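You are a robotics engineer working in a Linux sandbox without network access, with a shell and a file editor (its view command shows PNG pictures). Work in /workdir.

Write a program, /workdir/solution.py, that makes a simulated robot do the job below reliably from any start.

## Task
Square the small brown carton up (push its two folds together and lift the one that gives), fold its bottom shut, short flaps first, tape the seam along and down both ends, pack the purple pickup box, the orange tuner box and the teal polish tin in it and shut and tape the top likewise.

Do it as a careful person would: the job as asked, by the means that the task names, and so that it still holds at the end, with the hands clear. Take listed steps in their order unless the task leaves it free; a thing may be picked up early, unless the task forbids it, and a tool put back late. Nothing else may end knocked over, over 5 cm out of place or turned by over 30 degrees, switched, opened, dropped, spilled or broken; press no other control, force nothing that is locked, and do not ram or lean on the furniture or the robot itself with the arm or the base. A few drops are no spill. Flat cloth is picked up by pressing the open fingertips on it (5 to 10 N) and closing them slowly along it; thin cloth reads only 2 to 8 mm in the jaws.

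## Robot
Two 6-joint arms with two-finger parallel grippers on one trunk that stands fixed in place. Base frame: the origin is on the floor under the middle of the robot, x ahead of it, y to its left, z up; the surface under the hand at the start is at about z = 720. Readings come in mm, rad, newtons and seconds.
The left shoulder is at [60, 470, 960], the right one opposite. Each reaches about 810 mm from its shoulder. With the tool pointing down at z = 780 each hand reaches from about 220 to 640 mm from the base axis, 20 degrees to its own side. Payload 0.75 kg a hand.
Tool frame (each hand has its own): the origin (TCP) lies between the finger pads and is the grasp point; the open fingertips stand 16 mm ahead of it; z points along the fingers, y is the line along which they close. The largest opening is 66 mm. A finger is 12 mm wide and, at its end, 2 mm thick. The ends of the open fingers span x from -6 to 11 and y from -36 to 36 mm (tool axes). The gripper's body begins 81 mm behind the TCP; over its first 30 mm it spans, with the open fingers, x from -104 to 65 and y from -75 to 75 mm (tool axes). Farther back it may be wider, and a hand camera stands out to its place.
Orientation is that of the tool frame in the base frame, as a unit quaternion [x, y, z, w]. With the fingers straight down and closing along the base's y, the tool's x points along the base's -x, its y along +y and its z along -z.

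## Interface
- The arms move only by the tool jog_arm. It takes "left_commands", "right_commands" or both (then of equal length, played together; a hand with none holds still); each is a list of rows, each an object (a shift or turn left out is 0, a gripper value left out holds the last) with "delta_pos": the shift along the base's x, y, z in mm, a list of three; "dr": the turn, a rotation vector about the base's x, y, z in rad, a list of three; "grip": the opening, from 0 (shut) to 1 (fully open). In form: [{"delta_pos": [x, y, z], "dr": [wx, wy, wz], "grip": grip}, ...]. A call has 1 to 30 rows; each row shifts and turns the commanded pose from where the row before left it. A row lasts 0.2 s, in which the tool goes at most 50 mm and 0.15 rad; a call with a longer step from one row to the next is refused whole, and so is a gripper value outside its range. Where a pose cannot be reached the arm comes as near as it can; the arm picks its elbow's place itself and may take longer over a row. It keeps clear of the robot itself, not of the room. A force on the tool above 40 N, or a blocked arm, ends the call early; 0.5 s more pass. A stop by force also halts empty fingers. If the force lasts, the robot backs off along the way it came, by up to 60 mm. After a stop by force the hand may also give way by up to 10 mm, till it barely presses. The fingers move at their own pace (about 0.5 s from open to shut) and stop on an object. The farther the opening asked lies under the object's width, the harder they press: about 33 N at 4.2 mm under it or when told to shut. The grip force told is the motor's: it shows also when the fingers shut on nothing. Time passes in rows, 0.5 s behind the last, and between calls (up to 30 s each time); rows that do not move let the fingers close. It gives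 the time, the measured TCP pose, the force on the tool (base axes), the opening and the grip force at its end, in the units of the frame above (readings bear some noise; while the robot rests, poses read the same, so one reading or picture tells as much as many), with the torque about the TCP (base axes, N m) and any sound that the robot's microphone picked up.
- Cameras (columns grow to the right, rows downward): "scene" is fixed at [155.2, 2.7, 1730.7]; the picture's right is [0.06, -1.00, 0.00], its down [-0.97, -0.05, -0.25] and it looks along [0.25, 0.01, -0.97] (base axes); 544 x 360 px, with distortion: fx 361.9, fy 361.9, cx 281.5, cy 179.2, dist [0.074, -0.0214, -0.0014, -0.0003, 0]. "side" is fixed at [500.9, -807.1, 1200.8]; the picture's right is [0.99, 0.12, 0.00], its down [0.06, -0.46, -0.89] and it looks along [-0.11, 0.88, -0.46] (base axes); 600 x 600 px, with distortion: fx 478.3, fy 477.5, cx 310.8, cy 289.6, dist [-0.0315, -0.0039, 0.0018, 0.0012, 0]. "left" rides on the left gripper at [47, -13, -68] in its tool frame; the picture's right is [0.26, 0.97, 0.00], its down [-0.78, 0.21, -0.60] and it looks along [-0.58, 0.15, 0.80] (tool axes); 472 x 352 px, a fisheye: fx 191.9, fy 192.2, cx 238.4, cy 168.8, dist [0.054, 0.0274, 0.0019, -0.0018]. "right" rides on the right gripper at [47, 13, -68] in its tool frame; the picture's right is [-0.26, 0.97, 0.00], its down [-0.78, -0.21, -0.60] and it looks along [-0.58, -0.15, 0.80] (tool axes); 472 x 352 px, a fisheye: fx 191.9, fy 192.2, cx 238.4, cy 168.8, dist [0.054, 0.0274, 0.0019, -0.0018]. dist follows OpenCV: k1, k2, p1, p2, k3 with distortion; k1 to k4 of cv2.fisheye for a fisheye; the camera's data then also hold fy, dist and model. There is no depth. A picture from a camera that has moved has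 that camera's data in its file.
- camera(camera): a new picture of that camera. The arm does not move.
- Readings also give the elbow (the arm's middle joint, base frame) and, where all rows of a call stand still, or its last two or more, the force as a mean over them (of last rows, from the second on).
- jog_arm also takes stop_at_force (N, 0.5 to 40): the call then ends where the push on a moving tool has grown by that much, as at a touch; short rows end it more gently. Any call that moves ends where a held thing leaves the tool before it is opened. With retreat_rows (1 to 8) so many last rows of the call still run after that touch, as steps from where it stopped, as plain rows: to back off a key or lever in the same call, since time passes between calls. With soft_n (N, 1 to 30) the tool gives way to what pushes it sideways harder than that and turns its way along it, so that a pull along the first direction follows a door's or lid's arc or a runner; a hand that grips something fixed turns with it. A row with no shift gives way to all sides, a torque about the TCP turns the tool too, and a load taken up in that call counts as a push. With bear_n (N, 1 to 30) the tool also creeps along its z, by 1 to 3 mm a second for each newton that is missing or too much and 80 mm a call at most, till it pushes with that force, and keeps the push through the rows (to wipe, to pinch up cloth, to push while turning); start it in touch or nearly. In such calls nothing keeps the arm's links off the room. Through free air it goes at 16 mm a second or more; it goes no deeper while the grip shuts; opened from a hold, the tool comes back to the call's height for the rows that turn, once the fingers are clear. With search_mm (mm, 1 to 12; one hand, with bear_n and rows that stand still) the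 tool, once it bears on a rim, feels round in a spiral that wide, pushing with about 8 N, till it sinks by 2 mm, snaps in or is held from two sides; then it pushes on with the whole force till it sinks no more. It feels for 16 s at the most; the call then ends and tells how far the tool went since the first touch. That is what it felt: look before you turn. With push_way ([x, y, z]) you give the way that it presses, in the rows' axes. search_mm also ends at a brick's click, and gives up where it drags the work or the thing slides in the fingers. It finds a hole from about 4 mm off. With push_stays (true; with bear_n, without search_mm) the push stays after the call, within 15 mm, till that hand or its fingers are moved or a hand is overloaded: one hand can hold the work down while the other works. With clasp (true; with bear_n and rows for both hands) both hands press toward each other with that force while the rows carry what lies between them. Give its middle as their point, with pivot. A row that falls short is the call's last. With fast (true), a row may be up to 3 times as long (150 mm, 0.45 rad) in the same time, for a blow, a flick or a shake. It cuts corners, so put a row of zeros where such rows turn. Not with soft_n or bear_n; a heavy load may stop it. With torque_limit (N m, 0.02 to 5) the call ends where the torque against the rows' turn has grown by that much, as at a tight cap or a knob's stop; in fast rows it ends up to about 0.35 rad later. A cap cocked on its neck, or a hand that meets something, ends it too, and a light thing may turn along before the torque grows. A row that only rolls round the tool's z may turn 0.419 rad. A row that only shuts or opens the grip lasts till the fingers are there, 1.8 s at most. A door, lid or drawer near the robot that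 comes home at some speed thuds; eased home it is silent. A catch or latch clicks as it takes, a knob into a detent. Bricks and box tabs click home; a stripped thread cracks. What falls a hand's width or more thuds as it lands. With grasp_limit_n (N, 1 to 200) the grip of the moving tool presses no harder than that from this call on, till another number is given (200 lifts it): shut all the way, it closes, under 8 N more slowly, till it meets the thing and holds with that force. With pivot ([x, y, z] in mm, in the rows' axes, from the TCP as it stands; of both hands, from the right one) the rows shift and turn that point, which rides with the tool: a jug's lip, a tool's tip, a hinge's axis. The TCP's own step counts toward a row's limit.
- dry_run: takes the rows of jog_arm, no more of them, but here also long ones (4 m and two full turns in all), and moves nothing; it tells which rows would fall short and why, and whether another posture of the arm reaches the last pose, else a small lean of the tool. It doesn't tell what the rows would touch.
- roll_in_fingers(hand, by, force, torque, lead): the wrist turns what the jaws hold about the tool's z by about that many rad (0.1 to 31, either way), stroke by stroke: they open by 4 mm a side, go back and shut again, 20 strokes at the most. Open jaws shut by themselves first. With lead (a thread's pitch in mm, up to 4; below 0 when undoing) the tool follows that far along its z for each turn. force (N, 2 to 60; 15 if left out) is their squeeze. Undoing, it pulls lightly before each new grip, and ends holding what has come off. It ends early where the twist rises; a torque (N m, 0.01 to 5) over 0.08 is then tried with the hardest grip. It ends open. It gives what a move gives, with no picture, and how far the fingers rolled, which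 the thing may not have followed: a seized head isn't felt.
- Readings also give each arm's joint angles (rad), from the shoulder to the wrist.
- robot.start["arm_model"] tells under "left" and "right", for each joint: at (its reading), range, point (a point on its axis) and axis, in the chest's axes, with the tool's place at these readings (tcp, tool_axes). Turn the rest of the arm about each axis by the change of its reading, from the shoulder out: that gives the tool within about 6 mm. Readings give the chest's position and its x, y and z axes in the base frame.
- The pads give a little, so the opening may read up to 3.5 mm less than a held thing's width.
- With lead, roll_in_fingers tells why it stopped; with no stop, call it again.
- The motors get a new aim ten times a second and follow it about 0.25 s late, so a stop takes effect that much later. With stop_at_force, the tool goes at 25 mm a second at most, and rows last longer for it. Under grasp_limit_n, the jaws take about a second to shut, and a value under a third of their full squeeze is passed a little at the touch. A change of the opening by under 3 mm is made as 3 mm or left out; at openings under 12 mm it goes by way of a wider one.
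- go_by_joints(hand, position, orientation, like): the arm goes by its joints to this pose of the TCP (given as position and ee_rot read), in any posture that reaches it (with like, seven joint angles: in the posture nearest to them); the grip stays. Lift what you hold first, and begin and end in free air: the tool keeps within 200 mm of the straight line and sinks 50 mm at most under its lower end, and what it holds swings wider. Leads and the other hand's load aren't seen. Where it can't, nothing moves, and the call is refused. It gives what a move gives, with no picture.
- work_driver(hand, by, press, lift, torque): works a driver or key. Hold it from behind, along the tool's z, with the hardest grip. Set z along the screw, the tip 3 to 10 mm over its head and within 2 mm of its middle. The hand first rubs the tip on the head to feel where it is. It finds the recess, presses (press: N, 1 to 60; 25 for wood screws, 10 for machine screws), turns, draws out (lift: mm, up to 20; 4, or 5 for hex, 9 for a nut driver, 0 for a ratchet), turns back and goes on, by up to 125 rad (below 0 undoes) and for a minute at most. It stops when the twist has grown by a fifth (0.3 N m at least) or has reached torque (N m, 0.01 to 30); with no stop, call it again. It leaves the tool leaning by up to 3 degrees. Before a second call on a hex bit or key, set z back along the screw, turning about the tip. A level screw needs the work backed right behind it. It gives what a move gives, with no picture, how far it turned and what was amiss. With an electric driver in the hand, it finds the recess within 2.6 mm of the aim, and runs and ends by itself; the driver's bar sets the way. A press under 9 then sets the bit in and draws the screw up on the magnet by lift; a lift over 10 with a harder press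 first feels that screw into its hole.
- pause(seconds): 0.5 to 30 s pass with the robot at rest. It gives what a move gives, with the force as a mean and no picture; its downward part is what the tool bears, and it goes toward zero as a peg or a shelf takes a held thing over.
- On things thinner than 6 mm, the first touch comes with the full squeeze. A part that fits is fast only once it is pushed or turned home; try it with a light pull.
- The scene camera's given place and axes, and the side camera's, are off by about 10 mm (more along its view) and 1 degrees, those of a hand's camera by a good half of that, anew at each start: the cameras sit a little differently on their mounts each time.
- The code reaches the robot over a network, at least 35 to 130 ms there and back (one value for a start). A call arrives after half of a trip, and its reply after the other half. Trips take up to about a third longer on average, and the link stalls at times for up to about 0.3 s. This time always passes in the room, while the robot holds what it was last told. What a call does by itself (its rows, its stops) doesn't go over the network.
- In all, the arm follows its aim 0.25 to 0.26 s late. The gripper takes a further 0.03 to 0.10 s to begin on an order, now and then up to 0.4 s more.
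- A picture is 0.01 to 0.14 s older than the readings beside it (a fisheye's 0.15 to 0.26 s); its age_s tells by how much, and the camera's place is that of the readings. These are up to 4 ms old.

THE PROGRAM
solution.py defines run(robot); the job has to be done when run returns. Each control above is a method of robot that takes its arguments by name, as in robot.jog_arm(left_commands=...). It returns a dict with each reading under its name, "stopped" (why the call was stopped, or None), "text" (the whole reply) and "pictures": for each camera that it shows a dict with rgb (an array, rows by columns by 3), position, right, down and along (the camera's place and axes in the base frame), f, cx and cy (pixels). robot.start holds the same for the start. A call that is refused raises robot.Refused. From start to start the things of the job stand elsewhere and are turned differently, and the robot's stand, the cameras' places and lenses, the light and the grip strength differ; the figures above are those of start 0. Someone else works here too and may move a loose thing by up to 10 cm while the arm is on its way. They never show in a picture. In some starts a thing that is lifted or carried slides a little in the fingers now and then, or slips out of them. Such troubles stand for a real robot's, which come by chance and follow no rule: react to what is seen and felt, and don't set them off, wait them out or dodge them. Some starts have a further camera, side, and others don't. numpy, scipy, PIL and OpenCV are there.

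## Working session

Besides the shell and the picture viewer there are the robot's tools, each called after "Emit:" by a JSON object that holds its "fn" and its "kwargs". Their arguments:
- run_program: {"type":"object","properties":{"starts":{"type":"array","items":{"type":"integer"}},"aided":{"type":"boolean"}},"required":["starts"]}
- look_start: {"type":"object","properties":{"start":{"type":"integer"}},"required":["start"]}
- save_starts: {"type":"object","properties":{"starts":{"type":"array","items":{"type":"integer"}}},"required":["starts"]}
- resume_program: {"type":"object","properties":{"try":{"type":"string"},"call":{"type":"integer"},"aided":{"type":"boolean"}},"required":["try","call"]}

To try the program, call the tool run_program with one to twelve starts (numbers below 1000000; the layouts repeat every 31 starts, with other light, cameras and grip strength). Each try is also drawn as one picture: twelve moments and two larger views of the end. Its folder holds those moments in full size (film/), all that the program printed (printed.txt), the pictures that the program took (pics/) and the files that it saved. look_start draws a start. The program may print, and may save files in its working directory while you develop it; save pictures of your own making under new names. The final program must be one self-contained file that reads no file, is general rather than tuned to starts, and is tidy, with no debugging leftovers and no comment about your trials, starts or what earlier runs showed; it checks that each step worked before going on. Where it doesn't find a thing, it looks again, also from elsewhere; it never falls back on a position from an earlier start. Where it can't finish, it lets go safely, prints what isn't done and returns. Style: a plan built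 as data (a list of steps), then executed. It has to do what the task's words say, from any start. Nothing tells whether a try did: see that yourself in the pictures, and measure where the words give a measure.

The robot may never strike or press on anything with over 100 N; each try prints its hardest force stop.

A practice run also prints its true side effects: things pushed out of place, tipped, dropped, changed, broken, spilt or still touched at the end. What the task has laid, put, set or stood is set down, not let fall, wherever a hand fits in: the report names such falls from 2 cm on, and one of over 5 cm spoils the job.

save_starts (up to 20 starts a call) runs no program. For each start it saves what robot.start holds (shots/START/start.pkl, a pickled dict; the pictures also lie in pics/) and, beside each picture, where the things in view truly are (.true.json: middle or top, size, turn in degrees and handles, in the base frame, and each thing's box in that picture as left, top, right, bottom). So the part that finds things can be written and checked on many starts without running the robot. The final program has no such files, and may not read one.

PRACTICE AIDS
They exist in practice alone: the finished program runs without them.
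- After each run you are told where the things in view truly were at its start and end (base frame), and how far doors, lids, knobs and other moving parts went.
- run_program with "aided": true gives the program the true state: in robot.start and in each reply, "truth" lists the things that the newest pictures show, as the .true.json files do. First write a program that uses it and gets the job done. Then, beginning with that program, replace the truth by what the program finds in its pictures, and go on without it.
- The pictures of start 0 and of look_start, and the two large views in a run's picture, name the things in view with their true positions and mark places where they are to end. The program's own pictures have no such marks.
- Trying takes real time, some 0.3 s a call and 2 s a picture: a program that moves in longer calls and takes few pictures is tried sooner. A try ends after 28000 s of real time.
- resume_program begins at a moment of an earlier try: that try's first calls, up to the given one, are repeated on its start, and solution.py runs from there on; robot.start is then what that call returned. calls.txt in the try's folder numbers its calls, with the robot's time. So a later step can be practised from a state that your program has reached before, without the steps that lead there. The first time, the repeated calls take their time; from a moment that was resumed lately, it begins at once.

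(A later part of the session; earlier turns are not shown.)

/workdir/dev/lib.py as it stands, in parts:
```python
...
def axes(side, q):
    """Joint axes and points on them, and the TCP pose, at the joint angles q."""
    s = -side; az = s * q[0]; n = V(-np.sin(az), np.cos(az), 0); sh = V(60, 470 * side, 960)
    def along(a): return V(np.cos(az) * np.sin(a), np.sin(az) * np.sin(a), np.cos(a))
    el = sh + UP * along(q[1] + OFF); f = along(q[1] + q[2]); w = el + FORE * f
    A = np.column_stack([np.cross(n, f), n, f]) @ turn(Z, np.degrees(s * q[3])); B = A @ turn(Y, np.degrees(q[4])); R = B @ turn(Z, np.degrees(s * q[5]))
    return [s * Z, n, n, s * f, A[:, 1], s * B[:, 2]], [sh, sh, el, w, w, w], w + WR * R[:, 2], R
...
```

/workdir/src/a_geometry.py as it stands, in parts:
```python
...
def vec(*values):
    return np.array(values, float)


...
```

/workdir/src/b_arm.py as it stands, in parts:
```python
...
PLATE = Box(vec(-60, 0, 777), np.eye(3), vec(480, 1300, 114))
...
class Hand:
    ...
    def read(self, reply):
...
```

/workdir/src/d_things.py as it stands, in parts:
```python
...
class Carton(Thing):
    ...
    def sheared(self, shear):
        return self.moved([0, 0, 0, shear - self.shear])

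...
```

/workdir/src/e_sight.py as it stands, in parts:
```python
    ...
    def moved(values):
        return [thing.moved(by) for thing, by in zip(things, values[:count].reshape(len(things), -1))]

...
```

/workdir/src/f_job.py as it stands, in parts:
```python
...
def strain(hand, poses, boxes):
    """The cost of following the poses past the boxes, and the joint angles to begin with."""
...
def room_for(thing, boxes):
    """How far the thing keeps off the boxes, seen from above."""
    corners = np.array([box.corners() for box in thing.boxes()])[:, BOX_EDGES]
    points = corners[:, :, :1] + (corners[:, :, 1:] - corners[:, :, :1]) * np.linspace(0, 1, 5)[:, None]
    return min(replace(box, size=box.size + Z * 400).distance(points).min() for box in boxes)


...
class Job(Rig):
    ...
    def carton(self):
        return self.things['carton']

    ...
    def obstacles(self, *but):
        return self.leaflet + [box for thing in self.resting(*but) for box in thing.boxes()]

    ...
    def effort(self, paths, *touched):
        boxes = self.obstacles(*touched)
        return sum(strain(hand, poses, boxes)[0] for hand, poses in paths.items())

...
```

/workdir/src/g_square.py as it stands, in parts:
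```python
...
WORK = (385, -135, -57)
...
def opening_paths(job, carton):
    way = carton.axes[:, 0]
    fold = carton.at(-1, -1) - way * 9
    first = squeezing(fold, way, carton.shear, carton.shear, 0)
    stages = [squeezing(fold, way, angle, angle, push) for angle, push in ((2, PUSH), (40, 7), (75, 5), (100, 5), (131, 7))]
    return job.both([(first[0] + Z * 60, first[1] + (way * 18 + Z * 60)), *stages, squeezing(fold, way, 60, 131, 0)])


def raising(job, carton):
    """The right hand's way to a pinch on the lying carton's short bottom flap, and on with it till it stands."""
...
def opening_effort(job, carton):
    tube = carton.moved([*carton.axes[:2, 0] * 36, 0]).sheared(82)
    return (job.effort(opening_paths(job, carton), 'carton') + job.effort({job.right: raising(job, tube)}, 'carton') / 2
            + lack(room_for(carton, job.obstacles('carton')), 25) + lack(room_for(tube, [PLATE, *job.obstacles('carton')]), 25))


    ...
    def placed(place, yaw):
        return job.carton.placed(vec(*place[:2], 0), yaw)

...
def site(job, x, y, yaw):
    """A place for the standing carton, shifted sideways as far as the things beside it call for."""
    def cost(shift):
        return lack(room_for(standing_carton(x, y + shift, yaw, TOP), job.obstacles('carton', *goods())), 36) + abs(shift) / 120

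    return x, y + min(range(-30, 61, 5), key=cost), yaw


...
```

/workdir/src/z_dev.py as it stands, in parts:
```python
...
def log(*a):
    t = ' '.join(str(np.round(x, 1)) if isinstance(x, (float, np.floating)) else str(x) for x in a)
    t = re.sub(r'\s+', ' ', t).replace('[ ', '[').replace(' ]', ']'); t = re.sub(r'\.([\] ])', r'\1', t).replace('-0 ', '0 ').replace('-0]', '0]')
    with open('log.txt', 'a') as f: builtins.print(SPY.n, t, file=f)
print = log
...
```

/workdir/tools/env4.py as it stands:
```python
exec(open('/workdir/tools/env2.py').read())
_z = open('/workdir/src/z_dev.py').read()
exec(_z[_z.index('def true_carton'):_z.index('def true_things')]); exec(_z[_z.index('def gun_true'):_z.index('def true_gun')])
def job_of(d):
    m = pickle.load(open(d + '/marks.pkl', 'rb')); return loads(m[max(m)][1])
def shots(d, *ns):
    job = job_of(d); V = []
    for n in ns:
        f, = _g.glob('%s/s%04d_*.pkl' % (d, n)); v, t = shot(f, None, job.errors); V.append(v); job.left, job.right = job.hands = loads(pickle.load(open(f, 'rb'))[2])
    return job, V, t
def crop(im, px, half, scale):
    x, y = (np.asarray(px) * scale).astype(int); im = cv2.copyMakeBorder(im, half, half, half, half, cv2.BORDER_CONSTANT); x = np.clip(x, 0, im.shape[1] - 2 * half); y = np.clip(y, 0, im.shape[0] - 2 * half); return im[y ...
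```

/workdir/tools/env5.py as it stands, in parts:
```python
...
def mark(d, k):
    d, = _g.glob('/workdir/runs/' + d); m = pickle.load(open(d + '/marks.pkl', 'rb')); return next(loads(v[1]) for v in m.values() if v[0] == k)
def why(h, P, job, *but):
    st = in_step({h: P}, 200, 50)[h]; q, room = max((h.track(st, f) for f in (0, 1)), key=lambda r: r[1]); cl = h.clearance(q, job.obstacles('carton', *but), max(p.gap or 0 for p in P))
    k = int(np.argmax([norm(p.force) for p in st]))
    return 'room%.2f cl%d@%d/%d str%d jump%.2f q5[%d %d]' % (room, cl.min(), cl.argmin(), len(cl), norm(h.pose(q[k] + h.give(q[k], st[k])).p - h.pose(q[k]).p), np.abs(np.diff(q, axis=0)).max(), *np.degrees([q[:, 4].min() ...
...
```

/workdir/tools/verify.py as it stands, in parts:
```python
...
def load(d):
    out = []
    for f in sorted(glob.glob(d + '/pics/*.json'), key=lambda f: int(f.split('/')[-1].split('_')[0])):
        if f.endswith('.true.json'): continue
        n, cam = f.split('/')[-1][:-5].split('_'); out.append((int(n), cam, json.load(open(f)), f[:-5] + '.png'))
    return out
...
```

```bash
cd /workdir && cat src/k_fallen.py; sed -n 1,150p src/g_square.py
```

```text
# ---------------------------------------------------------------------------------------------------------------------
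# Recovering the gun after it has slipped out of the hand
# ---------------------------------------------------------------------------------------------------------------------
GUN_LOOKOUTS = [(480, 650, 1060, 0, 20, 0), (480, 400, 1060, 0, 20, 0), (280, 400, 1060, 0, 8, 0)]
FREE_SPOT, BUTT, HANGING = vec(445, -490, 0), vec(-112, -18, 0), 264

# Stages of laying the hanging gun down: its lean, how far its end has trailed, the height to spare and the hand's tilt.
LAYING = [(0, 0, 32, 25), (25, 12, 14, 25), (45, 15, 19, 20), (65, 15, 27, 10), (90, 15, 35, 0)]


def find_fallen_gun(job):
    hand = job.right
    job.park()
    views = job.views(hand, fixed=['scene'])
    for row in GUN_LOOKOUTS:
        job.go(hand, posture(hand, row))
        views += job.views(hand, fixed=())
    gun = spot_fallen([job.masked(view, 'gun') for view in views], vec(540, -500, 0), 380)
    if not gun:
        raise Trouble('the gun is not to be seen')
    job.things['gun'] = gun
    rf(job, 'found')
    return gun


def easiest(job, paths):
    """Bring the right hand to the start of the easiest of the paths, or of the first among equals. Gives the rest of it."""
    costs = [job.effort({job.right: path}, 'gun') + lack(600 - max(map(job.right.span, path)), 60) + k / 50
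             for k, path in enumerate(paths)]
    path = paths[int(np.argmin(costs))]
    log('  easiest', round(min(costs), 2), path[1].p.round(), path[1].R[:, 2].round(2), max(map(job.right.span, path)))
    job.reach(job.right, path, 'gun')
    return path[1:]


def reaching_out(hand, point, yaws):
    """Poses at the point, turned to any of the yaws, with the fingers pointing more or less away from the shoulder."""
    return [Pose(point, turn(np.cross(point - hand.shoulder, Z), tilt) @ aim(yaw, 0)) for tilt in (0, 12, 24, 36) for yaw in yaws]


def topple(job, gun):
    """Tip the gun off its edge with a rising push: onto its side plate, unless that leads well away from the free spot."""
    hand, way = job.right, gun.axes[:, 2] * np.sign(gun.axes[:, 2] @ (FREE_SPOT - gun.middle) - 80)
    poses = reaching_out(hand, at_height(gun.point(*Gun.ROLL), TABLE + 106), gun.yaw + np.arange(0, 360, 90))
    beside, *push = easiest(job, [[replace(pose + (way * ahead + Z * up), gap=0) for ahead, up in (
        (-55, 60), (-55, -30), (45, 25), (45, 60))] for pose in poses])
    job.settle({hand: beside}, speed=70)
    job.move({hand: push}, speed=50)


def haul(job, gun):
    """Slide the gun to the free spot, by its handle or by its roller."""
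    hand = job.right
    poses = [pose for local, askew in ((vec(-80, -18, 0), 0), (vec(137, -46, 0), -30)) for pose in reaching_out(
        hand, at_height(gun.point(*local), TABLE + 27), azimuth(gun.axes @ heading(askew)) + vec(0, 180))]
    grip, end = easiest(job, [[replace(pose.back(90), gap=JAWS), pose, pose + at_height(FREE_SPOT - gun.middle, 0)] for pose in poses])
    job.settle({hand: grip}, speed=60)
    job.grasp(hand, 'gun', 10, 55)
    rf(job, 'hauling')
    job.move({hand: end}, speed=70)
    rf(job, 'hauled')
    job.let_go(hand, JAWS)
    job.things['gun'] = gun.placed(FREE_SPOT, gun.yaw)
    job.move({hand: end.back(90)}, speed=90)


def lay_over(job, gun):
    """Lift the gun by the butt till it hangs, turn it, and lay it toward the robot with its roller's end trailing."""
    def path(roll):
        grip = Pose(at_height(gun.point(*BUTT), TABLE + (27 if upset else 35)), aim(yaw, 0, roll))
        up, last = grip.p + gun.axes[:, 0] * 110 + Z * (HANGING + 15), yaw + np.clip(wrap(-yaw), -162, 162)
        turning = [Pose(up, aim(angle, 0, roll)) for angle in np.linspace(yaw, last, 5)]
        laying = [Pose(FREE_SPOT + heading(last) * (125 - HANGING * sind(lean) - trail) + Z * (TABLE + HANGING * cosd(lean) + high),
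                       aim(last, tilt, roll)) for lean, trail, high, tilt in LAYING]
        return [replace(grip + Z * 90, gap=JAWS), grip, *turning, *laying]

    hand, upset = job.right, gun.axes[2, 2] < 0
    yaw = gun.yaw + 180 * upset
    grip, *way = easiest(job, [path(0), path(180)])
    job.settle({hand: grip}, speed=60)
    job.grasp(hand, 'gun', 14, 30, 15)
    rf(job, 'butt')
    job.move({hand: way[:-4]}, speed=70, spin=30)
    rf(job, 'hanging')
    job.move({hand: way[-4:]}, speed=60)
    rf(job, 'laid')
    job.let_go(hand, JAWS)
    job.things['gun'] = job.gun_home.placed(FREE_SPOT - 40 * X, 0)
    job.shift({hand: Z * 90}, speed=90)


def recover_gun(job):
    """Bring the gun back to lying flat within easy reach, with its handle toward the robot."""
    for _ in range(7):
        gun = find_fallen_gun(job)
        ready = gun.axes[2, 2] > 0.5 and abs(gun.yaw) < 25
        if abs(gun.axes[2, 2]) < 0.5:
            topple(job, gun)
        elif norm((gun.middle - FREE_SPOT)[:2]) > (90 if ready else 45):
            haul(job, gun)
        elif not ready:
            lay_over(job, gun)
        else:
            job.gun_astray = False
            job.find_again('gun')
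            return
    raise Trouble('the gun does not come to lie as it should')


# ---------------------------------------------------------------------------------------------------------------------
# Squaring the carton up and standing it on end
# ---------------------------------------------------------------------------------------------------------------------
WORK = (385, -135, -57)
PUSH, DIP = 18, 48
SHEARS = (86, 80, 92, 74, 68, 55, 30, 2)
OPENING = [(8, PUSH), (14, PUSH), (20, 15), (30, 10), (38, 7), *((angle, 5) for angle in range(45, 121, 5)), (125, 6), (131, 7)]


def squeezing(fold, way, angle, widest, push):
    """Both hands at the folds of the lying carton, which stands open by the angle and has been open by the widest."""
    share, rise = np.interp(widest, (40, 100), (0, 1)), 0.75 * max(0, angle - 90)
    hinge = at_height(fold, TABLE) + way * (LONG + 45 * share)
    hang = Z * np.interp(angle, (45, 70), (0, 10))
    near = hinge + hang / 2 - LONG * (way * cosd(rise) - Z * sind(rise))
    far = hinge + hang + Z * 2 + SHORT * (way * cosd(angle - rise) + Z * sind(angle - rise))
    force = unit(far - near) * push
    backstop = aim(azimuth(way), np.interp(widest, (40, 75, 125), (18, 40, 44)))
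    lifter = aim(azimuth(-way), np.interp(angle, (45, 90, 125), (24, 56, 66)))
    return (Pose.touching(near - way * 12 + Z * min(4, 20 * share), backstop, TIP_LOW, 40,
                          force * 0.75 - Z * 14 * (widest <= 40 and push > 0)),
            Pose.touching(far, lifter, TIP_HIGH, 40, -force))


def opening_paths(job, carton):
    way = carton.axes[:, 0]
    fold = carton.at(-1, -1) - way * 9
    first = squeezing(fold, way, carton.shear, carton.shear, 0)
    stages = [squeezing(fold, way, angle, angle, push) for angle, push in ((2, PUSH), (40, 7), (75, 5), (100, 5), (131, 7))]
    return job.both([(first[0] + Z * 60, first[1] + (way * 18 + Z * 60)), *stages, squeezing(fold, way, 60, 131, 0)])


def raising(job, carton):
    """The right hand's way to a pinch on the lying carton's short bottom flap, and on with it till it stands."""
    out, goal = carton.axes[:, 2], standing_carton(*job.work, BOTTOM).moved([0, 0, 180])
    x, z = out * sind(DIP) - carton.slant * cosd(DIP), -out * cosd(DIP) - carton.slant * sind(DIP)
    pinch = Pose(carton.hinge(RIGHT, BOTTOM)[0] + out * (FLAP - 22) - carton.slant * 12, np.column_stack([x, np.cross(z, x), z]), 40)
    whole = turn_between(carton.axes, goal.axes)
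    stages = [replace(carton, middle=carton.middle + Z * 60)] + [
        replace(carton, middle=at_height(carton.middle + (goal.middle - carton.middle) * share, TABLE + 185),
                axes=rotation(whole * share) @ carton.axes) for share in np.linspace(0, 1, 7)[1:]]
    return [pinch + (Z * 40 - z * 66), pinch.back(60), pinch] + [carton.holding(pinch, stage) for stage in [*stages, goal]]


def opening_effort(job, carton):
    tube = carton.moved([*carton.axes[:2, 0] * 36, 0]).sheared(82)
    return (job.effort(opening_paths(job, carton), 'carton') + job.effort({job.right: raising(job, tube)}, 'carton') / 2
            + lack(room_for(carton, job.obstacles('carton')), 25) + lack(room_for(tube, [PLATE, *job.obstacles('carton')]), 25))


def dragging(job, carton, goal):
    """The cost and the poses of pressing on the flat carton and sliding it to the goal. A turn takes both hands."""
    def paths(bearing, lean):
        off_axis = bearing - whole / 2 - carton.yaw
        reach = 1 / max(abs(cosd(off_axis)) / 155, abs(sind(off_axis)) / 102)
        spokes = {job.left: (0, reach, lean), job.right: (180, 100, 10)} if abs(whole) > 1 else {job.right: (94, 0, 0)}
        poses = {hand: [] for hand in spokes}
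        for share, (hand, (offset, radius, tilt)) in product(np.linspace(0, 1, 5), spokes.items()):
            spoke = bearing + offset + whole * (share - 0.5)
            point = at_height(carton.middle + (goal.middle - carton.middle) * share + heading(spoke) * radius, TABLE + 9)
            poses[hand].append(Pose.touching(point, aim(spoke + 180, tilt), TIP_LOW, JAWS, -Z * (8 if radius else 13)))
        poses = {hand: [replace(path[0] + Z * 50, force=(0, 0, 0)), *path] for hand, path in poses.items()}
        return job.effort(poses, 'carton') + abs(bearing - 116) / 200 + (lean - 12) / 60, poses

    whole = wrap(goal.yaw - carton.yaw)
    options = product((116, 102, 88), (12, 26)) if abs(whole) > 1 else [(116, 12)]
    return min((paths(*option) for option in options), key=lambda option: option[0])


def drag(job, goal):
    _, paths = dragging(job, job.carton, goal)
    for hand, path in paths.items():
        job.reach(hand, path, 'carton')
    job.check('carton')
    job.settle({hand: path[0] + -Z * 36 for hand, path in paths.items()})
    for hand, path in paths.items():
        job.feel(hand, path[1])
    job.settle({hand: path[1:] for hand, path in paths.items()}, within=4, speed=45, spin=14)
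    sh(job, 'slid to %s %d' % (goal.middle.round(), goal.yaw), *paths)
    job.release(*paths)
    job.shift({hand: Z * 50 for hand in paths})
    job.see('carton', goal)


def with_gun_aside(job, best_place):
    """The least cost of a piece of work and its place, after sliding the gun aside if it is in the way."""
    roomier, aside, best = copy(job), job.gun_home.moved([0, -95, 0]), best_place(job)
    roomier.things = {**job.things, 'gun': aside}
    if best[0] > 1 and best_place(roomier)[0] < best[0] - 0.6:
        slide_gun(job, aside)
        return best_place(job)
    return best


def lay_out(job):
    """Slide the flat carton to where both hands have room to square it up."""
    def placed(place, yaw):
        return job.carton.placed(vec(*place[:2], 0), yaw)

    def turning_effort(place):
        room = min(room_for(placed(place, yaw + needed * share), job.obstacles('carton')) for share in np.linspace(0, 1, 7))
        return dragging(job, placed(place, yaw), placed(place, yaw + stroke))[0] + lack(room, 20) + norm(place - here) / 400

    def best_place(job):
        return minimise(lambda values: opening_effort(job, placed(values, values[2])),
                        range(385, 480, 30), range(-240, -90, 35), range(-100, -50, 15))

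    if not job.carton.flat:
        return
    least, best = with_gun_aside(job, best_place)
    log('  best', best, round(least, 2), 'now', round(opening_effort(job, job.carton), 2))
    for slack in np.linspace(0.15, 1, 14):
        here, yaw, needed = job.carton.middle[:2], job.carton.yaw, wrap(best[2] - job.carton.yaw)
        stroke = np.clip(needed, -45, 45)
        if not job.carton.flat or opening_effort(job, job.carton) < least + slack:
            return
        cost, place = descend(lambda place: opening_effort(job, placed(place, yaw)), best[:2], (16, 16))
        if cost < least + slack - 0.05 or abs(needed) < 3:
            if norm(here - place) < 8:
                return
            drag(job, placed(place, yaw))
        elif needed == stroke and dragging(job, job.carton, placed(best, best[2]))[0] < 0.6:
            drag(job, placed(best, best[2]))
        else:
            cost, hub = minimise(turning_effort, range(300, 440, 40), range(-220, -80, 40))
            drag(job, placed(hub, yaw + stroke * (norm(here - hub) < 16 or turning_effort(here) < cost + 0.3)))
    raise Trouble('the flat carton does not slide as it should')


def square_up(job):
    """Push the two folds together, lift the right one and bend the walls so far over that they stay open."""
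    left, right = job.hands
    job.work = site(job, *WORK)
    if job.carton.shear > 62:
        return
    lay_out(job)
    for hand, path in opening_paths(job, job.carton).items():
        job.reach(hand, path, 'carton')
    carton = job.check('carton', left, right)
    way, start = carton.axes[:, 0], 2 if carton.flat else carton.shear
    fold = carton.at(-1, -1) - way * 9
    backstop, lifter = squeezing(fold, way, start, min(start, 40), 0)
    job.settle({left: backstop + Z * 11, right: lifter + (way * 18 + Z * 9)})
    job.feel(left, backstop)
    if carton.flat:
        job.feel(right, lifter + (way * 18 - Z * 1.6))
        job.move({right: lifter + way * 18}, speed=15)
        sh(job, 'down %s %s' % (left.bias, right.bias), left, right)
```

```bash
cd /workdir && python3 - <<'EOF'
import pickle, glob
last = {}
for f in sorted(glob.glob('runs/097_start3030/s*.pkl')):
    pic, T, _ = pickle.load(open(f, 'rb'))
    for k, t in T.items():
        if 'flannel' in k or 'board' in k:
            v = (tuple(t.get('centre', t.get('top'))), t.get('yaw'))
            if last.get(k) is None or max(abs(a - b) for a, b in zip(v[0], last[k][0])) > 2: print(f[-16:], t.get('n'), k, v, t.get('size'), t.get('foot_top_z')); last[k] = v
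EOF
cat tools/raw.py; ls runs/097_start3030/s05[3-6]*
```

```text
/s0003_scene.pkl 0 order board ((454.0, 103.0, 724.0), -164.0) [150.0, 290.0, 9.0] [720.0, 729.0]
/s0109_scene.pkl 109 order board ((432.0, 124.0, 724.0), -173.0) [150.0, 290.0, 9.0] [720.0, 729.0]
/s0142_scene.pkl 139 order board ((427.0, 133.0, 724.0), -176.0) [150.0, 290.0, 9.0] [720.0, 729.0]
/s0162_scene.pkl 159 order board ((425.0, 137.0, 724.0), -177.0) [150.0, 290.0, 9.0] [720.0, 729.0]
/s0229_scene.pkl 229 blue flannel ((680.0, -651.0, 737.0), None) None None
/s0537_right.pkl 537 blue flannel ((671.0, -660.0, 730.0), None) None None
/s0553_scene.pkl 550 blue flannel ((576.0, -567.0, 729.0), None) None None
/s0570_scene.pkl 570 blue flannel ((572.0, -571.0, 731.0), None) None None
/s0604_scene.pkl 601 blue flannel ((564.0, -571.0, 730.0), None) None None
/s0648_scene.pkl 645 blue flannel ((557.0, -596.0, 730.0), None) None None
/s1137_scene.pkl 1134 blue flannel ((553.0, -596.0, 729.0), None) None None
"""raw.py RUN n... : the saved pictures side by side"""
import sys, glob, pickle, numpy as np, cv2
ims = []
for n in sys.argv[2:]:
    f, = glob.glob('/workdir/runs/%s/s%04d_*.pkl' % (sys.argv[1], int(n))); p, t, _ = pickle.load(open(f, 'rb')); im = p['rgb']; ims.append(cv2.resize(im, (im.shape[1] * 400 // im.shape[0], 400)))
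    for k, v in t.items():
        if 'gun' in k: print(n, k, v['centre'], v['yaw'], v['tilt'], v.get('foot_top_z'), 'seen at', v['n'])
cv2.imwrite('/workdir/view/m.png', np.hstack(ims)[..., ::-1])
runs/097_start3030/s0530_scene.pkl
runs/097_start3030/s0531_side.pkl
runs/097_start3030/s0533_scene.pkl
runs/097_start3030/s0534_right.pkl
runs/097_start3030/s0537_right.pkl
runs/097_start3030/s0540_right.pkl
runs/097_start3030/s0543_right.pkl
runs/097_start3030/s0553_scene.pkl
runs/097_start3030/s0554_right.pkl
runs/097_start3030/s0557_right.pkl
runs/097_start3030/s0560_right.pkl
runs/097_start3030/s0563_right.pkl
```

```bash
cd /workdir && python3 tools/raw.py 097_start3030 537 540 557 && cp view/m.png view/m1.png && python3 tools/raw.py 097_start3030 96 109 && python3 -c "
import cv2, numpy as np
a, b = cv2.imread('view/m1.png'), cv2.imread('view/m.png')
w = max(a.shape[1], b.shape[1]); p = lambda i: np.pad(i, ((0,0),(0,w-i.shape[1]),(0,0)))
cv2.imwrite('view/m.png', np.vstack([p(a), p(b)]))"; awk '$1>=123 && $1<=215' runs/097_start3030/log.txt | cut -c1-190 | head -40; ls runs/097_start3030/s009* runs/097_start3030/s010*
```

```text
537 red tape gun [548.0, -600.0, 749.0] 146.0 180 [720.0, 778.0] seen at 537
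540 red tape gun [548.0, -600.0, 749.0] 146.0 180 [720.0, 778.0] seen at 540
557 red tape gun [446.0, -495.0, 749.0] 145.0 180 [720.0, 778.0] seen at 557
123  look carton m0.45 n294 err [0 0 -1] th0 C[316 -213 726] d-78 th2
123  best [418.8 -257.5 -70] 0.5 now 10.0
127  look carton m0.67 n120 err [0 0 0] th0 C[314 -213 726] d-79 th2
137 slid to [305 -205 726] -70 l e[5 2 0] f[6 -2 6] r e[4 -4 0] f[-3 -15 23] C[312 -210 727] d-74 tip2 th2
143  look carton m0.64 n258 err [-1 0 -1] th0 C[311 -211 726] d-75 th2
147  look carton m0.64 n118 err [0 0 0] th0 C[310 -211 726] d-76 th2
157 slid to [310 -210 726] -70 l e[1 -2 4] f[4 -7 10] r e[0 -1 -1] f[-12 -7 31] o64 C[312 -210 727] d-70 tip2 th2
163  look carton m0.63 n262 err [0 0 0] th0 C[312 -212 726] d-71 th2
166  look carton m0.62 n243 err [1 0 0] th0 C[312 -212 726] d-71 th2
174 slid to [423 -258 726] -71 r e[3 -5 0] f[1 2 16] C[426 -258 726] d-73 th2
179  look carton m0.63 n266 err [11 -4 6] th0 C[406 -258 726] d-79 th2
182  look carton m0.63 n251 err [0 0 0] th0 C[416 -263 726] d-73 th2
189 slid to [423 -254 726] -72 r e[3 -3 0] f[-11 -8 27] C[429 -255 726] d-73 th2
194  look carton m0.63 n262 err [11 -5 7] th0 C[409 -257 726] d-80 th2
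197  look carton m0.60 n249 err [0 0 0] th0 C[420 -262 726] d-74 th2
204 slid to [325 -215 726] -73 r e[1 0 -1] f[5 0 5] C[328 -216 726] d-72 th2
209  look carton m0.61 n275 err [1 -1 1] th0 C[322 -219 726] d-72 th2
212  look carton m0.60 n256 err [0 0 0] th0 C[324 -219 726] d-72 th2
runs/097_start3030/s0092_scene.pkl
runs/097_start3030/s0093_side.pkl
runs/097_start3030/s0097_scene.pkl
runs/097_start3030/s0098_side.pkl
runs/097_start3030/s0109_scene.pklTraceback (most recent call last):
  File "/workdir/tools/raw.py", line 5, in <module>
    f, = glob.glob('/workdir/runs/%s/s%04d_*.pkl' % (sys.argv[1], int(n))); p, t, _ = pickle.load(open(f, 'rb')); im = p['rgb']; ims.append(cv2.resize(im, (im.shape[1] * 400 // im.shape[0], 400)))
    ^^
ValueError: not enough values to unpack (expected 1, got 0)
```

View /workdir/view/m.png

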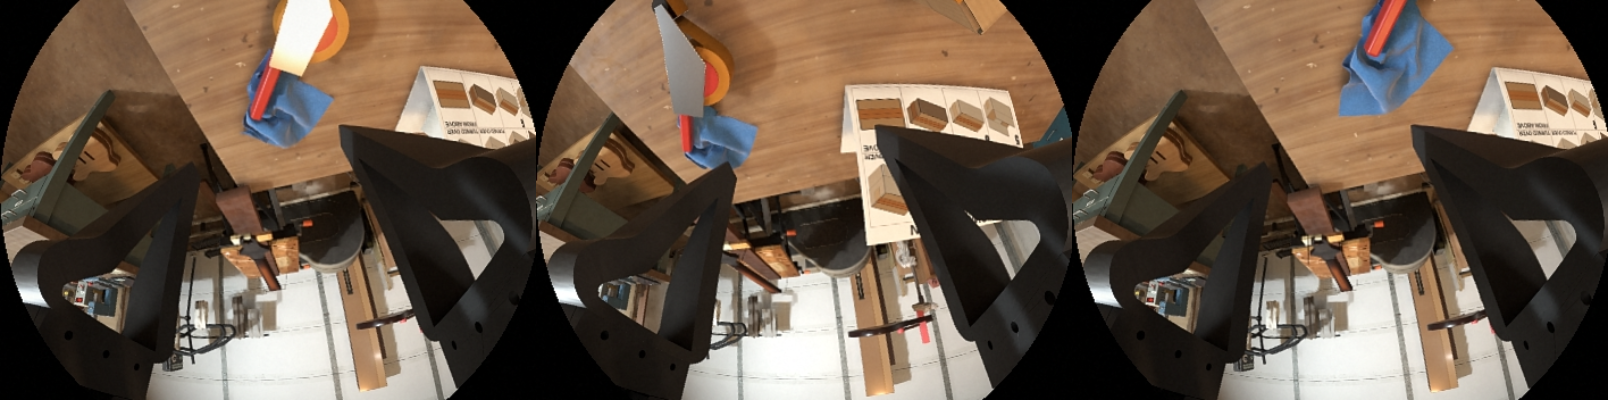

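```bash
cd /workdir && awk '$1>=213 && $1<=262' runs/097_start3030/log.txt | cut -c1-150 | grep -v " tip\[" | head -16; sed -n 1,140p src/f_job.py
```

```text
219 slid to [423 -254 726] -71 r e[4 -7 1] f[1 7 12] C[425 -262 726] d-71 th2
224  look carton m0.63 n263 err [11 -5 7] th0 C[409 -260 726] d-78 th2
232  look carton m0.65 n295 err [0 0 0] th0 C[421 -265 726] d-71 th2
240 down [0 0 -1.7] [0 0 4.6] l e[0 0 0] f[0 0 0] o40 r e[1 -1 -1] f[4 -1 -2] o40 C[421 -265 726] d-71 th2
241 ramp l e[3 -3 0] f[5 -8 8] o40 r e[-1 -3 -1] f[4 -1 -2] o40 C[418 -257 726] d-72 th2
242 ramp l e[2 -2 0] f[-1 6 7] o40 r e[-2 1 0] f[0 -3 0] o40 C[417 -256 726] d-72 th2
243 ramp l e[2 -2 0] f[-4 9 11] o40 r e[-3 0 -1] f[6 -14 0] o40 C[417 -255 726] d-72 th2
244 ramp l e[2 -2 0] f[-9 23 9] o40 r e[-3 -1 -2] f[9 -21 3] o40 C[417 -255 726] d-72 th2
245 ramp l e[2 -2 0] f[-9 22 10] o40 r e[-4 -1 -1] f[9 -19 0] o40 C[417 -255 726] d-72 th2
257  look carton m0.65 n281 err [1 1 0] th-1 C[414 -239 793] d-71 th87
257 == 2 stand it on end t521


# ---------------------------------------------------------------------------------------------------------------------
# What is known of the bench, and the moves and looks that all steps share
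# ---------------------------------------------------------------------------------------------------------------------
PARK = (285, 552, 1090, 20, 10, 0)
LOOKOUTS = [(450, 200, 920, -80, 50, 160), (280, -30, 940, 10, 25, -5), (330, 100, 970, -30, 20, 0),
            (420, 220, 920, -125, 35, -35), (270, -30, 930, 20, 50, -130), (260, 290, 920, -80, 30, -25)]


def posture(hand, row):
    """Joint angles for a row of x, y, z, azimuth, tilt and roll of the left hand; mirrored for the right one."""
    x, y, z, toward, tilt, roll = row
    return hand.track([Pose(vec(x, y * hand.side, z), aim(toward * hand.side, tilt, roll * hand.side))], False)[0][0]


def lack(have, ample):
    """A cost that is 0 where there is ample room and 1 where there is none."""
    return max(0.0, 1 - have / ample) ** 2


def strain(hand, poses, boxes):
    """The cost of following the poses past the boxes, and the joint angles to begin with."""
    options, steps = [], in_step({hand: poses}, 200, 50)[hand]
    hardest = int(np.argmax([norm(pose.force) for pose in steps]))
    for flipped in (False, True):
        q, room = hand.track(steps, flipped)
        cost = lack(room, 0.2) + 0.02 * (flipped != (hand.joints[4] < 0))
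        if cost < 30:
            stretch = norm(hand.pose(q[hardest] + hand.give(q[hardest], steps[hardest])).p - hand.pose(q[hardest]).p)
            cost += lack(62 - stretch, 12) + lack(hand.clearance(q, boxes, max(pose.gap or 0 for pose in poses)).min(), 25)
        options.append((cost, q[0]))
    return min(options, key=lambda option: option[0])


def room_for(thing, boxes):
    """How far the thing keeps off the boxes, seen from above."""
    corners = np.array([box.corners() for box in thing.boxes()])[:, BOX_EDGES]
    points = corners[:, :, :1] + (corners[:, :, 1:] - corners[:, :, :1]) * np.linspace(0, 1, 5)[:, None]
    return min(replace(box, size=box.size + Z * 400).distance(points).min() for box in boxes)


def descend(cost, values, steps):
    """Values near the given ones at which the cost is low, by trying ever shorter steps along each of them."""
    values = np.array(values, float)
    best = cost(values)
    for size in (1, 0.5, 0.25):
        for _ in range(6):
            tries = [values + step * size for step in np.concatenate([np.diag(steps), -np.diag(steps)])]
            costs = [cost(attempt) for attempt in tries]
            if min(costs) >= best:
                break
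            best, values = min(costs), tries[int(np.argmin(costs))]
    return best, values


def minimise(cost, *ranges):
    """The least cost and its values, from the best few points of a grid."""
    starts = sorted(product(*ranges), key=cost)[:3]
    return min((descend(cost, start, [(r[1] - r[0]) / 2 for r in ranges]) for start in starts), key=lambda found: found[0])


class Job(Rig):
    def __init__(self, robot):
        super().__init__(robot)
        self.errors = {name: np.zeros(6) for name in ('scene', 'side') if name in robot.start['pictures']}
        self.things, self.leaflet, self.calibrated = {}, [], False
        self.gun_home, self.gun_left, self.gun_astray = None, None, False
        self.work, self.creased, self.doubted, self.packed = None, set(), [], {}

    @property
    def carton(self):
        return self.things['carton']

    def resting(self, *but):
        """The things that no hand holds."""
        return [thing for name, thing in self.things.items() if name not in (*but, self.left.holds, self.right.holds)]

    def obstacles(self, *but):
        return self.leaflet + [box for thing in self.resting(*but) for box in thing.boxes()]

    def views(self, *hands, fixed=None):
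        """New pictures from the hands' cameras and from those that stand still."""
        if hands:
            self.wait(0.5)
        return [view_of(self.call('camera', camera=name)['pictures'][name], name, self.hands, self.errors.get(name))
                for name in [*(self.errors if fixed is None else fixed), *(hand.name for hand in hands)]]

    def go(self, hand, joints, gap=JAWS):
        """Go through free air to the joint angles, round the carton rather than between its flaps."""
        self.swing(hand, joints, self.obstacles() + [thing.hull() for thing in self.resting() if isinstance(thing, Carton)], gap)

    def park(self, *hands):
        for hand in hands or self.hands:
            if np.abs(posture(hand, PARK) - hand.joints).max() > 0.15:
                self.go(hand, posture(hand, PARK))

    def reach(self, hand, poses, *touched):
        """Go to the first pose in a posture from which the hand can follow the rest."""
        cost, q = strain(hand, poses, self.obstacles(*touched))
        if cost > 2.5:
            raise Trouble(f'the {hand.name} hand has no room for its next move')
        self.go(hand, q, poses[0].gap)

    def grasp(self, hand, what, least, most, force=200):
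        self.grip({hand: 0}, grasp_limit_n=force)
        if not least < hand.gap < most:
            raise Trouble(f'the {what} is not between the fingers')
        hand.holds = what

    def effort(self, paths, *touched):
        boxes = self.obstacles(*touched)
        return sum(strain(hand, poses, boxes)[0] for hand, poses in paths.items())

    def both(self, pairs):
        """Paths for the two hands from pairs of poses."""
        return {hand: list(poses) for hand, poses in zip(self.hands, zip(*pairs))}

    def look(self, name, views, guesses=(), radius=0, angle=0):
        """Bring a thing's place up to date, searching so far round the guesses. False if it is not seen there."""
        guesses = list(guesses or [self.things[name]])
        if radius:
            afar, yaws = [view for view in views if not view.hand], np.arange(-angle, angle + 1, 3)
            peaks = sorted((peak for guess in guesses for peak in sweep(guess, afar, radius, yaws)), key=lambda peak: -peak[0])
            guesses = guesses[:1] + [guess for _, guess in peaks[:5]]
        (found,), result = best_fit(guesses, views, self.resting(name, 'board'))
        seen = result.match > (0.4 if name == 'carton' and self.calibrated else 0.3) and result.count > 12
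        if seen:
            self.things[name] = found
        self.noted(name, found, result)
        return seen

    def see(self, name, *guesses):
        """Find a thing again, with the hands out of the way."""
        self.park()
        views = self.views()
        if not any(self.look(name, views, guesses, radius, angle) for radius, angle in ((39, 15), (126, 36), (220, 90))):
            raise Trouble(f'the {name} is not where or as it should be')
        return self.things[name]
```

```bash
cd /workdir && sed -n 140,232p src/f_job.py; cat src/a_geometry.py | sed -n 55,90p; cat tools/env5.py | head -40
```

```text
    def check(self, name, *hands):
        """A last look at a thing from the hands that are about to touch it."""
        before = self.things[name]
        if not self.look(name, self.views(*hands)) or norm(self.things[name].middle - before.middle) > 20:
            raise Trouble(f'the {name} has moved')
        return self.things[name]

    def check_closely(self, name, hand):
        """A last look at a box or the tin. A poor match stops the hand, but only once at the same place."""
        before = self.things[name]
        found, match = fit_close(before, *self.views(hand, fixed=()))
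        log('  close', name, '%.2f' % match, (found.middle - before.middle).round())
        if match < 0.85 and all(norm(place - before.middle) > 10 for place in self.doubted):
            self.doubted.append(before.middle)
            raise Trouble(f'the {name} has moved')
        self.things[name] = found
        return found

    def find(self, name, thing, around, radius):
        """Look for a thing that lies flat: with the hands parked, then from elsewhere, and at last farther round."""
        def all_views():
            self.park()
            yield self.views(self.right if name == 'gun' else self.left)
            for hand, row in product(self.hands, LOOKOUTS[1:3]):
                self.park(self.other(hand))
                self.go(hand, posture(hand, row))
                yield self.views(hand, fixed=())

        tried = []
        for views in all_views():
            if self.spot_in(views, name, thing, around, radius):
                return
            tried.append(views)
        if not any(self.spot_in(views, name, thing, around, 2.5 * radius) for views in tried):
            raise Trouble(f'the {name} is not to be seen')

    def find_again(self, name):
        """Find a box, the tin or the gun near its last place, on the board or beside it."""
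        self.find(name, self.things[name], self.things[name].middle, 170)
        thing, (board,) = self.things[name], self.things['board'].boxes()
        if name in goods():
            raised = board.distance(at_height(thing.middle, board.middle[2])) < 0
            self.things[name] = replace(thing, middle=thing.laid().middle + Z * board.size[2] * raised)
            self.park()
            self.look(name, self.views(self.left))
        return self.things[name]

    def masked(self, view, name):
        """The view without the other things, which might be taken for the named one."""
        view = copy(view)
        view.usable = view.usable.copy()
        for box in self.obstacles(name, 'board', *(goods() if name == 'board' else ())):
            view.leave_out(box.corners(), 0)
        return view

    def spot_in(self, views, name, thing, around, radius):
        """Whether the thing shows by its colours in any of the views from above, and then by its edges in all of them."""
        guesses = [guess for view in views if view.name != 'side' for guess in spot(thing, self.masked(view, name), around, radius)]
        return bool(guesses) and self.look(name, views, guesses)


def survey(job):
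    """Find all things, and learn from them where the cameras and the fingertips truly are."""
    job.things.clear()
    job.park()
    fixed = job.views()
    job.leaflet = find_leaflet(fixed[0])
    wanted = [('carton', flat_carton(), vec(400, -150, 0), 280), ('board', order_board(), vec(420, 200, 0), 280),
              *((name, thing, vec(420, 200, 0), 330) for name, thing in goods().items())]
    for name, *search in wanted:
        if not job.spot_in(fixed[:1], name, *search):
            job.find(name, *search)
            job.park()
    views = list(fixed)
    for hand in job.hands:
        for row in LOOKOUTS:
            job.go(hand, posture(hand, row))
            views += job.views(hand, fixed=())
        job.park(hand)
    marks = ['carton', 'board', 'purple box', 'orange box']
    fitted, offs = calibrate([job.things[name] for name in marks], views, job.hands)
    if fixed[0] not in offs or min(sum(view.hand is hand for view in offs) for hand in job.hands) < 4:
        raise Trouble('the pictures do not agree with each other')
    job.errors = {view.name: offs[view] for view in fixed if view in offs}
    job.things.update(zip(marks, fitted))
    job.calibrated = True
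    views = job.views()
    for name, *search in wanted:
        if name not in marks or not job.look(name, views):
            job.find(name, *search)
    job.find('gun', Gun(vec(0, 0, TABLE + 29), np.eye(3)), vec(420, -470, 0), 240)
    job.gun_home = job.gun_left = job.things['gun']
    """The matrix of a rotation vector in degrees."""
    return cv2.Rodrigues(np.radians(np.asarray(v, float)))[0]


def turn(axis, angle):
    return rotation(unit(axis) * angle)


def turn_between(a, b):
    """The rotation vector, in degrees, that takes the axes a to the axes b."""
    return Rotation.from_matrix(b @ a.T).as_rotvec(degrees=True)


def aim(toward, tilt, roll=0):
    """Tool axes that point down, tilted toward an azimuth and then rolled about the fingers."""
    return turn(Z, toward) @ turn(Y, 180 - tilt) @ turn(Z, roll)


CORNERS = np.array(list(product((-1, 1), repeat=3)), float)
BOX_FACES = [[0, 1, 3, 2], [4, 5, 7, 6], [0, 1, 5, 4], [2, 3, 7, 6], [0, 2, 6, 4], [1, 3, 7, 5]]
BOX_EDGES = [(i, j) for i in range(8) for j in range(i) if i ^ j in (1, 2, 4)]


@dataclass
class Box:
    middle: np.ndarray
    axes: np.ndarray
    size: np.ndarray

    def corners(self):
        return self.middle + CORNERS * self.size / 2 @ self.axes.T

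    def distance(self, points):
        """From the surface to the points; below zero inside."""
        d = np.abs((points - self.middle) @ self.axes) - self.size / 2
        return norm(np.maximum(d, 0)) + np.minimum(d.max(axis=-1), 0)
exec(open('/workdir/tools/env4.py').read())
def log(*a): print(*a)
def sh(*a): pass
rg = ri = rs = rf = sh
def mark(d, k):
    d, = _g.glob('/workdir/runs/' + d); m = pickle.load(open(d + '/marks.pkl', 'rb')); return next(loads(v[1]) for v in m.values() if v[0] == k)
def why(h, P, job, *but):
    st = in_step({h: P}, 200, 50)[h]; q, room = max((h.track(st, f) for f in (0, 1)), key=lambda r: r[1]); cl = h.clearance(q, job.obstacles('carton', *but), max(p.gap or 0 for p in P))
    k = int(np.argmax([norm(p.force) for p in st]))
    return 'room%.2f cl%d@%d/%d str%d jump%.2f q5[%d %d]' % (room, cl.min(), cl.argmin(), len(cl), norm(h.pose(q[k] + h.give(q[k], st[k])).p - h.pose(q[k]).p), np.abs(np.diff(q, axis=0)).max(), *np.degrees([q[:, 4].min(), q[:, 4].max()]))
Job.noted = lambda *a: None
```

```bash
cd /workdir && cat > /tmp/t1.py <<'EOF'
exec(open('/workdir/tools/env5.py').read())
job = mark('097_start3030', 1); job.work = site(job, *WORK)
print({k: (t.middle.round(), round(t.yaw)) for k, t in job.things.items()}, [(b.middle.round(), b.size.round()) for b in job.leaflet])
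def parts(p):
    c = job.carton.placed(vec(*p[:2], 0), p[2]); tube = c.moved([*c.axes[:2, 0] * 36, 0]).sheared(82); O = opening_paths(job, c)
    return '%s L%.1f R%.1f raise%.1f room%d/%d' % (p, *(strain(h, O[h], job.obstacles('carton'))[0] for h in job.hands), job.effort({job.right: raising(job, tube)}, 'carton') / 2, room_for(c, job.obstacles('carton')), room_for(tube, [PLATE, *job.obstacles('carton')])), why(job.left, O[job.left], job), why(job.right, O[job.right], job)
for p in [(419,-257,-70),(420,-257,-76),(420,-262,-74),(416,-263,-73),(421,-265,-71),(410,-270,-76),(400,-270,-76),(400,-260,-72),(410,-250,-66), (400,-250,-62)]: print(*parts(p))
for yaw in (-82, -76, -70, -64, -58):
    print('yaw', yaw)
    for y in range(-230, -291, -12):
        print(y, *['%5.1f' % min(99, opening_effort(job, job.carton.placed(vec(x, y, 0), yaw))) for x in range(370, 455, 12)])
EOF
OMP_NUM_THREADS=1 python3 /tmp/t1.py
```

```text
{'carton': (array([ 397., -271.,  726.]), -103), 'board': (array([455., 108., 724.]), 16), 'purple box': (array([482.,  16., 749.]), -161), 'orange box': (array([456., 107., 752.]), -168), 'tin': (array([429., 199., 754.]), 0), 'gun': (array([ 368., -557.,  749.]), 21)} [(array([ 771., -146.,  834.]), array([100., 450., 300.]))]
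(419, -257, -70) L0.2 R0.1 raise0.0 room15/44 room0.12 cl28@13/14 str15 jump0.27 q5[10 52] room0.43 cl16@2/16 str51 jump0.11 q5[55 87]
(420, -257, -76) L0.7 R1.4 raise0.0 room21/53 room0.09 cl9@13/14 str24 jump0.32 q5[17 54] room0.48 cl-4@2/16 str48 jump0.12 q5[51 83]
(420, -262, -74) L0.5 R1.0 raise0.0 room21/57 room0.08 cl15@13/14 str21 jump0.30 q5[15 54] room0.46 cl0@2/16 str49 jump0.12 q5[53 85]
(416, -263, -73) L0.3 R1.0 raise0.0 room20/54 room0.09 cl21@13/14 str19 jump0.30 q5[13 54] room0.46 cl0@2/16 str49 jump0.12 q5[53 85]
(421, -265, -71) L0.3 R0.3 raise0.0 room15/54 room0.08 cl25@13/14 str17 jump0.25 q5[12 54] room0.43 cl11@2/16 str51 jump0.11 q5[55 87]
(410, -270, -76) L0.5 R2.3 raise0.1 room17/64 room0.06 cl18@13/14 str23 jump0.29 q5[16 56] room0.49 cl-12@2/16 str45 jump0.12 q5[50 83]
(400, -270, -76) L0.3 R3.1 raise0.3 room20/62 room0.09 cl26@13/14 str22 jump0.31 q5[15 54] room0.47 cl-18@2/16 str43 jump0.12 q5[49 83]
(400, -260, -72) L0.1 R1.4 raise0.1 room16/45 room0.14 cl39@13/14 str15 jump0.32 q5[10 51] room0.49 cl-4@2/16 str46 jump0.11 q5[51 85]
(410, -250, -66) L0.0 R0.1 raise0.0 room-1/27 room0.17 cl51@13/14 str10 jump0.20 q5[5 49] room0.41 cl21@2/16 str52 jump0.11 q5[57 89]
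(400, -250, -62) L0.0 R0.1 raise0.0 room-4/18 room0.18 cl26@6/14 str10 jump0.30 q5[5 48] room0.40 cl21@2/16 str52 jump0.11 q5[59 92]
yaw -82
-230   4.5   4.8   3.7   4.2   4.5   3.9   3.4   3.5
-242   4.9   4.7   4.4   4.2   4.1   3.8   3.2   2.9
-254   4.7   4.4   4.2   4.1   4.0   4.1   3.8   3.4
-266   4.9   4.6   4.4   4.4   4.5   5.1   4.4   5.2
-278   6.1   6.0   5.3   5.2   5.4   6.3   7.3   6.8
-290  11.7  10.6   6.6   6.8   7.9   8.7   8.5   9.3
yaw -76
-230   5.7   5.0   4.3   2.9   2.1   1.8   2.0   2.6
-242   5.7   4.7   3.9   2.4   2.2   1.3   1.3   2.1
-254   6.0   4.1   3.6   2.5   2.1   1.4   1.2   2.2
-266   4.6   4.0   3.7   3.1   2.3   2.2   2.2   3.2
-278  11.7   5.2   4.1   4.3   3.4   3.8   4.3   5.7
-290   8.6   6.1   5.4   5.8   5.4   6.3   8.3   8.6
yaw -70
-230  11.3   6.8   4.1   2.8   2.2   2.2   2.2   2.4
-242   6.5   3.7   2.8   1.6   1.0   1.1   1.4   1.8
-254   5.0   2.8   2.2   1.1   0.5   0.7   1.3   1.9
-266   4.3   2.7   1.8   1.2   0.7   1.1   2.1   3.4
-278   4.1   3.3   2.2   2.3   2.2   2.8   4.2   6.1
-290   4.7   4.9   3.9   4.0   4.5   5.8   7.7  10.0
yaw -64
-230  27.2  27.7   4.1   4.5   4.2   3.8   3.7   3.9
-242   5.3   1.9   2.1   2.6   2.2   2.1   2.2   2.6
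-254   2.4   1.3   1.5   1.3   1.2   1.3   1.5   2.2
-266   2.5   1.5   0.9   0.8   1.2   1.9   2.6   3.4
-278   3.0   2.0   1.4   1.9   2.8   4.0   4.5   5.4
-290   4.2   3.3   3.3   4.3   5.7   6.8   7.3   8.2
yaw -58
-230   4.0   2.6   2.7   3.1   4.2   5.9   5.8   5.7
-242   3.3   1.8   1.5   1.8   3.0   3.6   3.6   3.8
-254   3.3   1.7   0.9   1.2   2.2   2.2   2.4   3.4
-266   3.6   2.1   1.5   1.5   1.9   2.7   3.1   3.7
-278   4.6   3.2   2.8   3.2   3.7   4.4   4.0   3.9
-290   6.1   5.2   5.2   6.0   6.2   6.3   5.7   6.3
```

```bash
cd /workdir && python3 - <<'EOF'
import re, glob, numpy as np
rows = []
for f in sorted(glob.glob('runs/09[23457]_start*/log.txt')):
    L = open(f).read().split('\n'); n = 0; out = []
    for i, l in enumerate(L):
        m = re.search(r'slid to \[(-?\d+) (-?\d+) \d+\] (-?\d+) ', l)
        if not m: continue
        n += 1
        pre = next(re.search(r'C\[(-?\d+) (-?\d+) \d+\] d(-?\d+)', L[j]) for j in range(i - 1, 0, -1) if 'look carton' in L[j])
        post = [re.search(r'C\[(-?\d+) (-?\d+) \d+\] d(-?\d+)', L[j]) for j in range(i + 1, min(len(L), i + 4)) if 'look carton' in L[j] and 'err [0 0 0]' in L[j] or 'look carton' in L[j] and re.search(r'err \[-?[0-2] -?[0-2] -?[01]\]', L[j])]
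        if not post: continue
        a, g, b = (np.array(x.groups(), float) for x in (pre, m, post[0])); w = lambda v: (v + 90) % 180 - 90
        d = g[:2] - a[:2]; u = d / max(np.hypot(*d), 1); e = b[:2] - g[:2]
        rows.append((' l e[' in l, w(g[2] - a[2]), w(b[2] - g[2]), np.hypot(*d), e @ u, e[0], e[1]))
    if n > 3: print(f, n)
R = np.array(rows, float); T = R[R[:, 0] == 1]; S = R[R[:, 0] == 0]
print('turns', len(T)); 
for r in T[np.argsort(T[:, 1])]: print('%d:%d' % (r[1], r[2]), end=' ')
print('\n pos err', T[:, 5:].mean(0).round(1), T[:, 5:].std(0).round(1))
print('slides', len(S), 'yaw err', S[:, 2].mean().round(1), S[:, 2].std().round(1), 'along', S[:, 4].mean().round(1), S[:, 4].std().round(1), 'xy', S[:, 5:].mean(0).round(1), S[:, 5:].std(0).round(1))
EOF
grep -n "with_gun_aside" src/*.py; grep -H "  best \[" runs/09[457]_start*/log.txt | sed 's#runs/##; s#/log.txt:[0-9]* *best##' | awk '{split($1,a,"start"); print a[2]%31, $0}' | sort -n -u -k1,1 | cut -c1-70
```

```text
runs/093_start110/log.txt 5
runs/094_start110/log.txt 5
runs/095_start141/log.txt 5
runs/097_start3024/log.txt 5
runs/097_start3030/log.txt 8
turns 64
-39:-2 -39:-1 -31:-1 -26:-4 -22:-1 -21:0 -20:-1 -17:0 -15:3 -15:1 4:-1 6:-1 6:2 6:1 8:1 9:0 9:-5 9:-1 9:-1 10:-1 10:-1 11:-3 11:-2 12:1 14:1 14:0 14:-2 16:-3 19:0 19:-1 20:-4 21:-3 21:0 21:-1 21:-2 21:-1 22:5 22:-1 24:0 25:-2 28:2 28:3 28:-2 28:-2 31:-1 32:-5 32:0 32:0 33:-6 34:0 40:-3 44:-9 44:0 44:-4 45:-9 45:-4 45:-11 45:-2 45:-15 45:-4 45:-3 45:2 45:-5 45:-2 
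 pos err [2.3 0.1] [5.1 5.4]
slides 42 yaw err -1.0 1.5 along 1.0 5.9 xy [ 0.2 -2.5] [5.2 4.9]
src/g_square.py:87:def with_gun_aside(job, best_place):
src/g_square.py:112:    least, best = with_gun_aside(job, best_place)
src/j_pack.py:46:    bring(job, *with_gun_aside(job, turning_site)[1])
1 094_start125 [452.5 -135 -92.5] 0.0 now 0.8
3 094_start96 [396.2 -240 -62.5] 0.6 now 5.6
4 095_start128 [418.8 -126.2 -94.4] 0.2 now 2.7
5 097_start3012 [403.8 -248.8 -66.2] 0.0 now 17.9
6 095_start130 [452.5 -91.2 -92.5] 0.0 now 103.9
7 097_start3014 [422.5 -47.5 -83.1] 0.1 now 5.3
8 094_start132 [426.2 -183.1 -77.5] 0.0 now 2.9
9 095_start133 [426.2 -165.6 -79.4] 1.0 now 4.3
10 095_start134 [437.5 -187.5 -85] 0.0 now 11.6
11 097_start3018 [475 -117.5 -85] 0.6 now 1.7
12 095_start136 [463.8 -130.6 -85] 0.5 now 174.7
13 094_start137 [437.5 -183.1 -81.2] 0.0 now 7.4
14 094_start138 [415 -226.9 -56.9] 0.8 now 2.5
15 095_start139 [448.8 -183.1 -75.6] 0.9 now 4.1
16 095_start140 [441.2 -135 -85] 0.3 now 2.6
17 094_start110 [415 -178.8 -94.4] 0.4 now 446.5
19 095_start143 [430 -143.8 -81.2] 0.0 now 1.0
21 095_start145 [415 -205 -77.5] 0.8 now 7.4
23 094_start116 [418.8 -257.5 -70] 0.4 now 13.9
26 094_start150 [418.8 -226.9 -70] 0.1 now 19.7
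27 094_start120 [430 -143.8 -81.2] 0.0 now 1.8
28 094_start121 [422.5 -218.1 -77.5] 0.0 now 3.2
29 094_start122 [437.5 -187.5 -85] 0.0 now 1.0
30 094_start123 [478.8 -117.5 -90.6] 0.0 now 22.2
```

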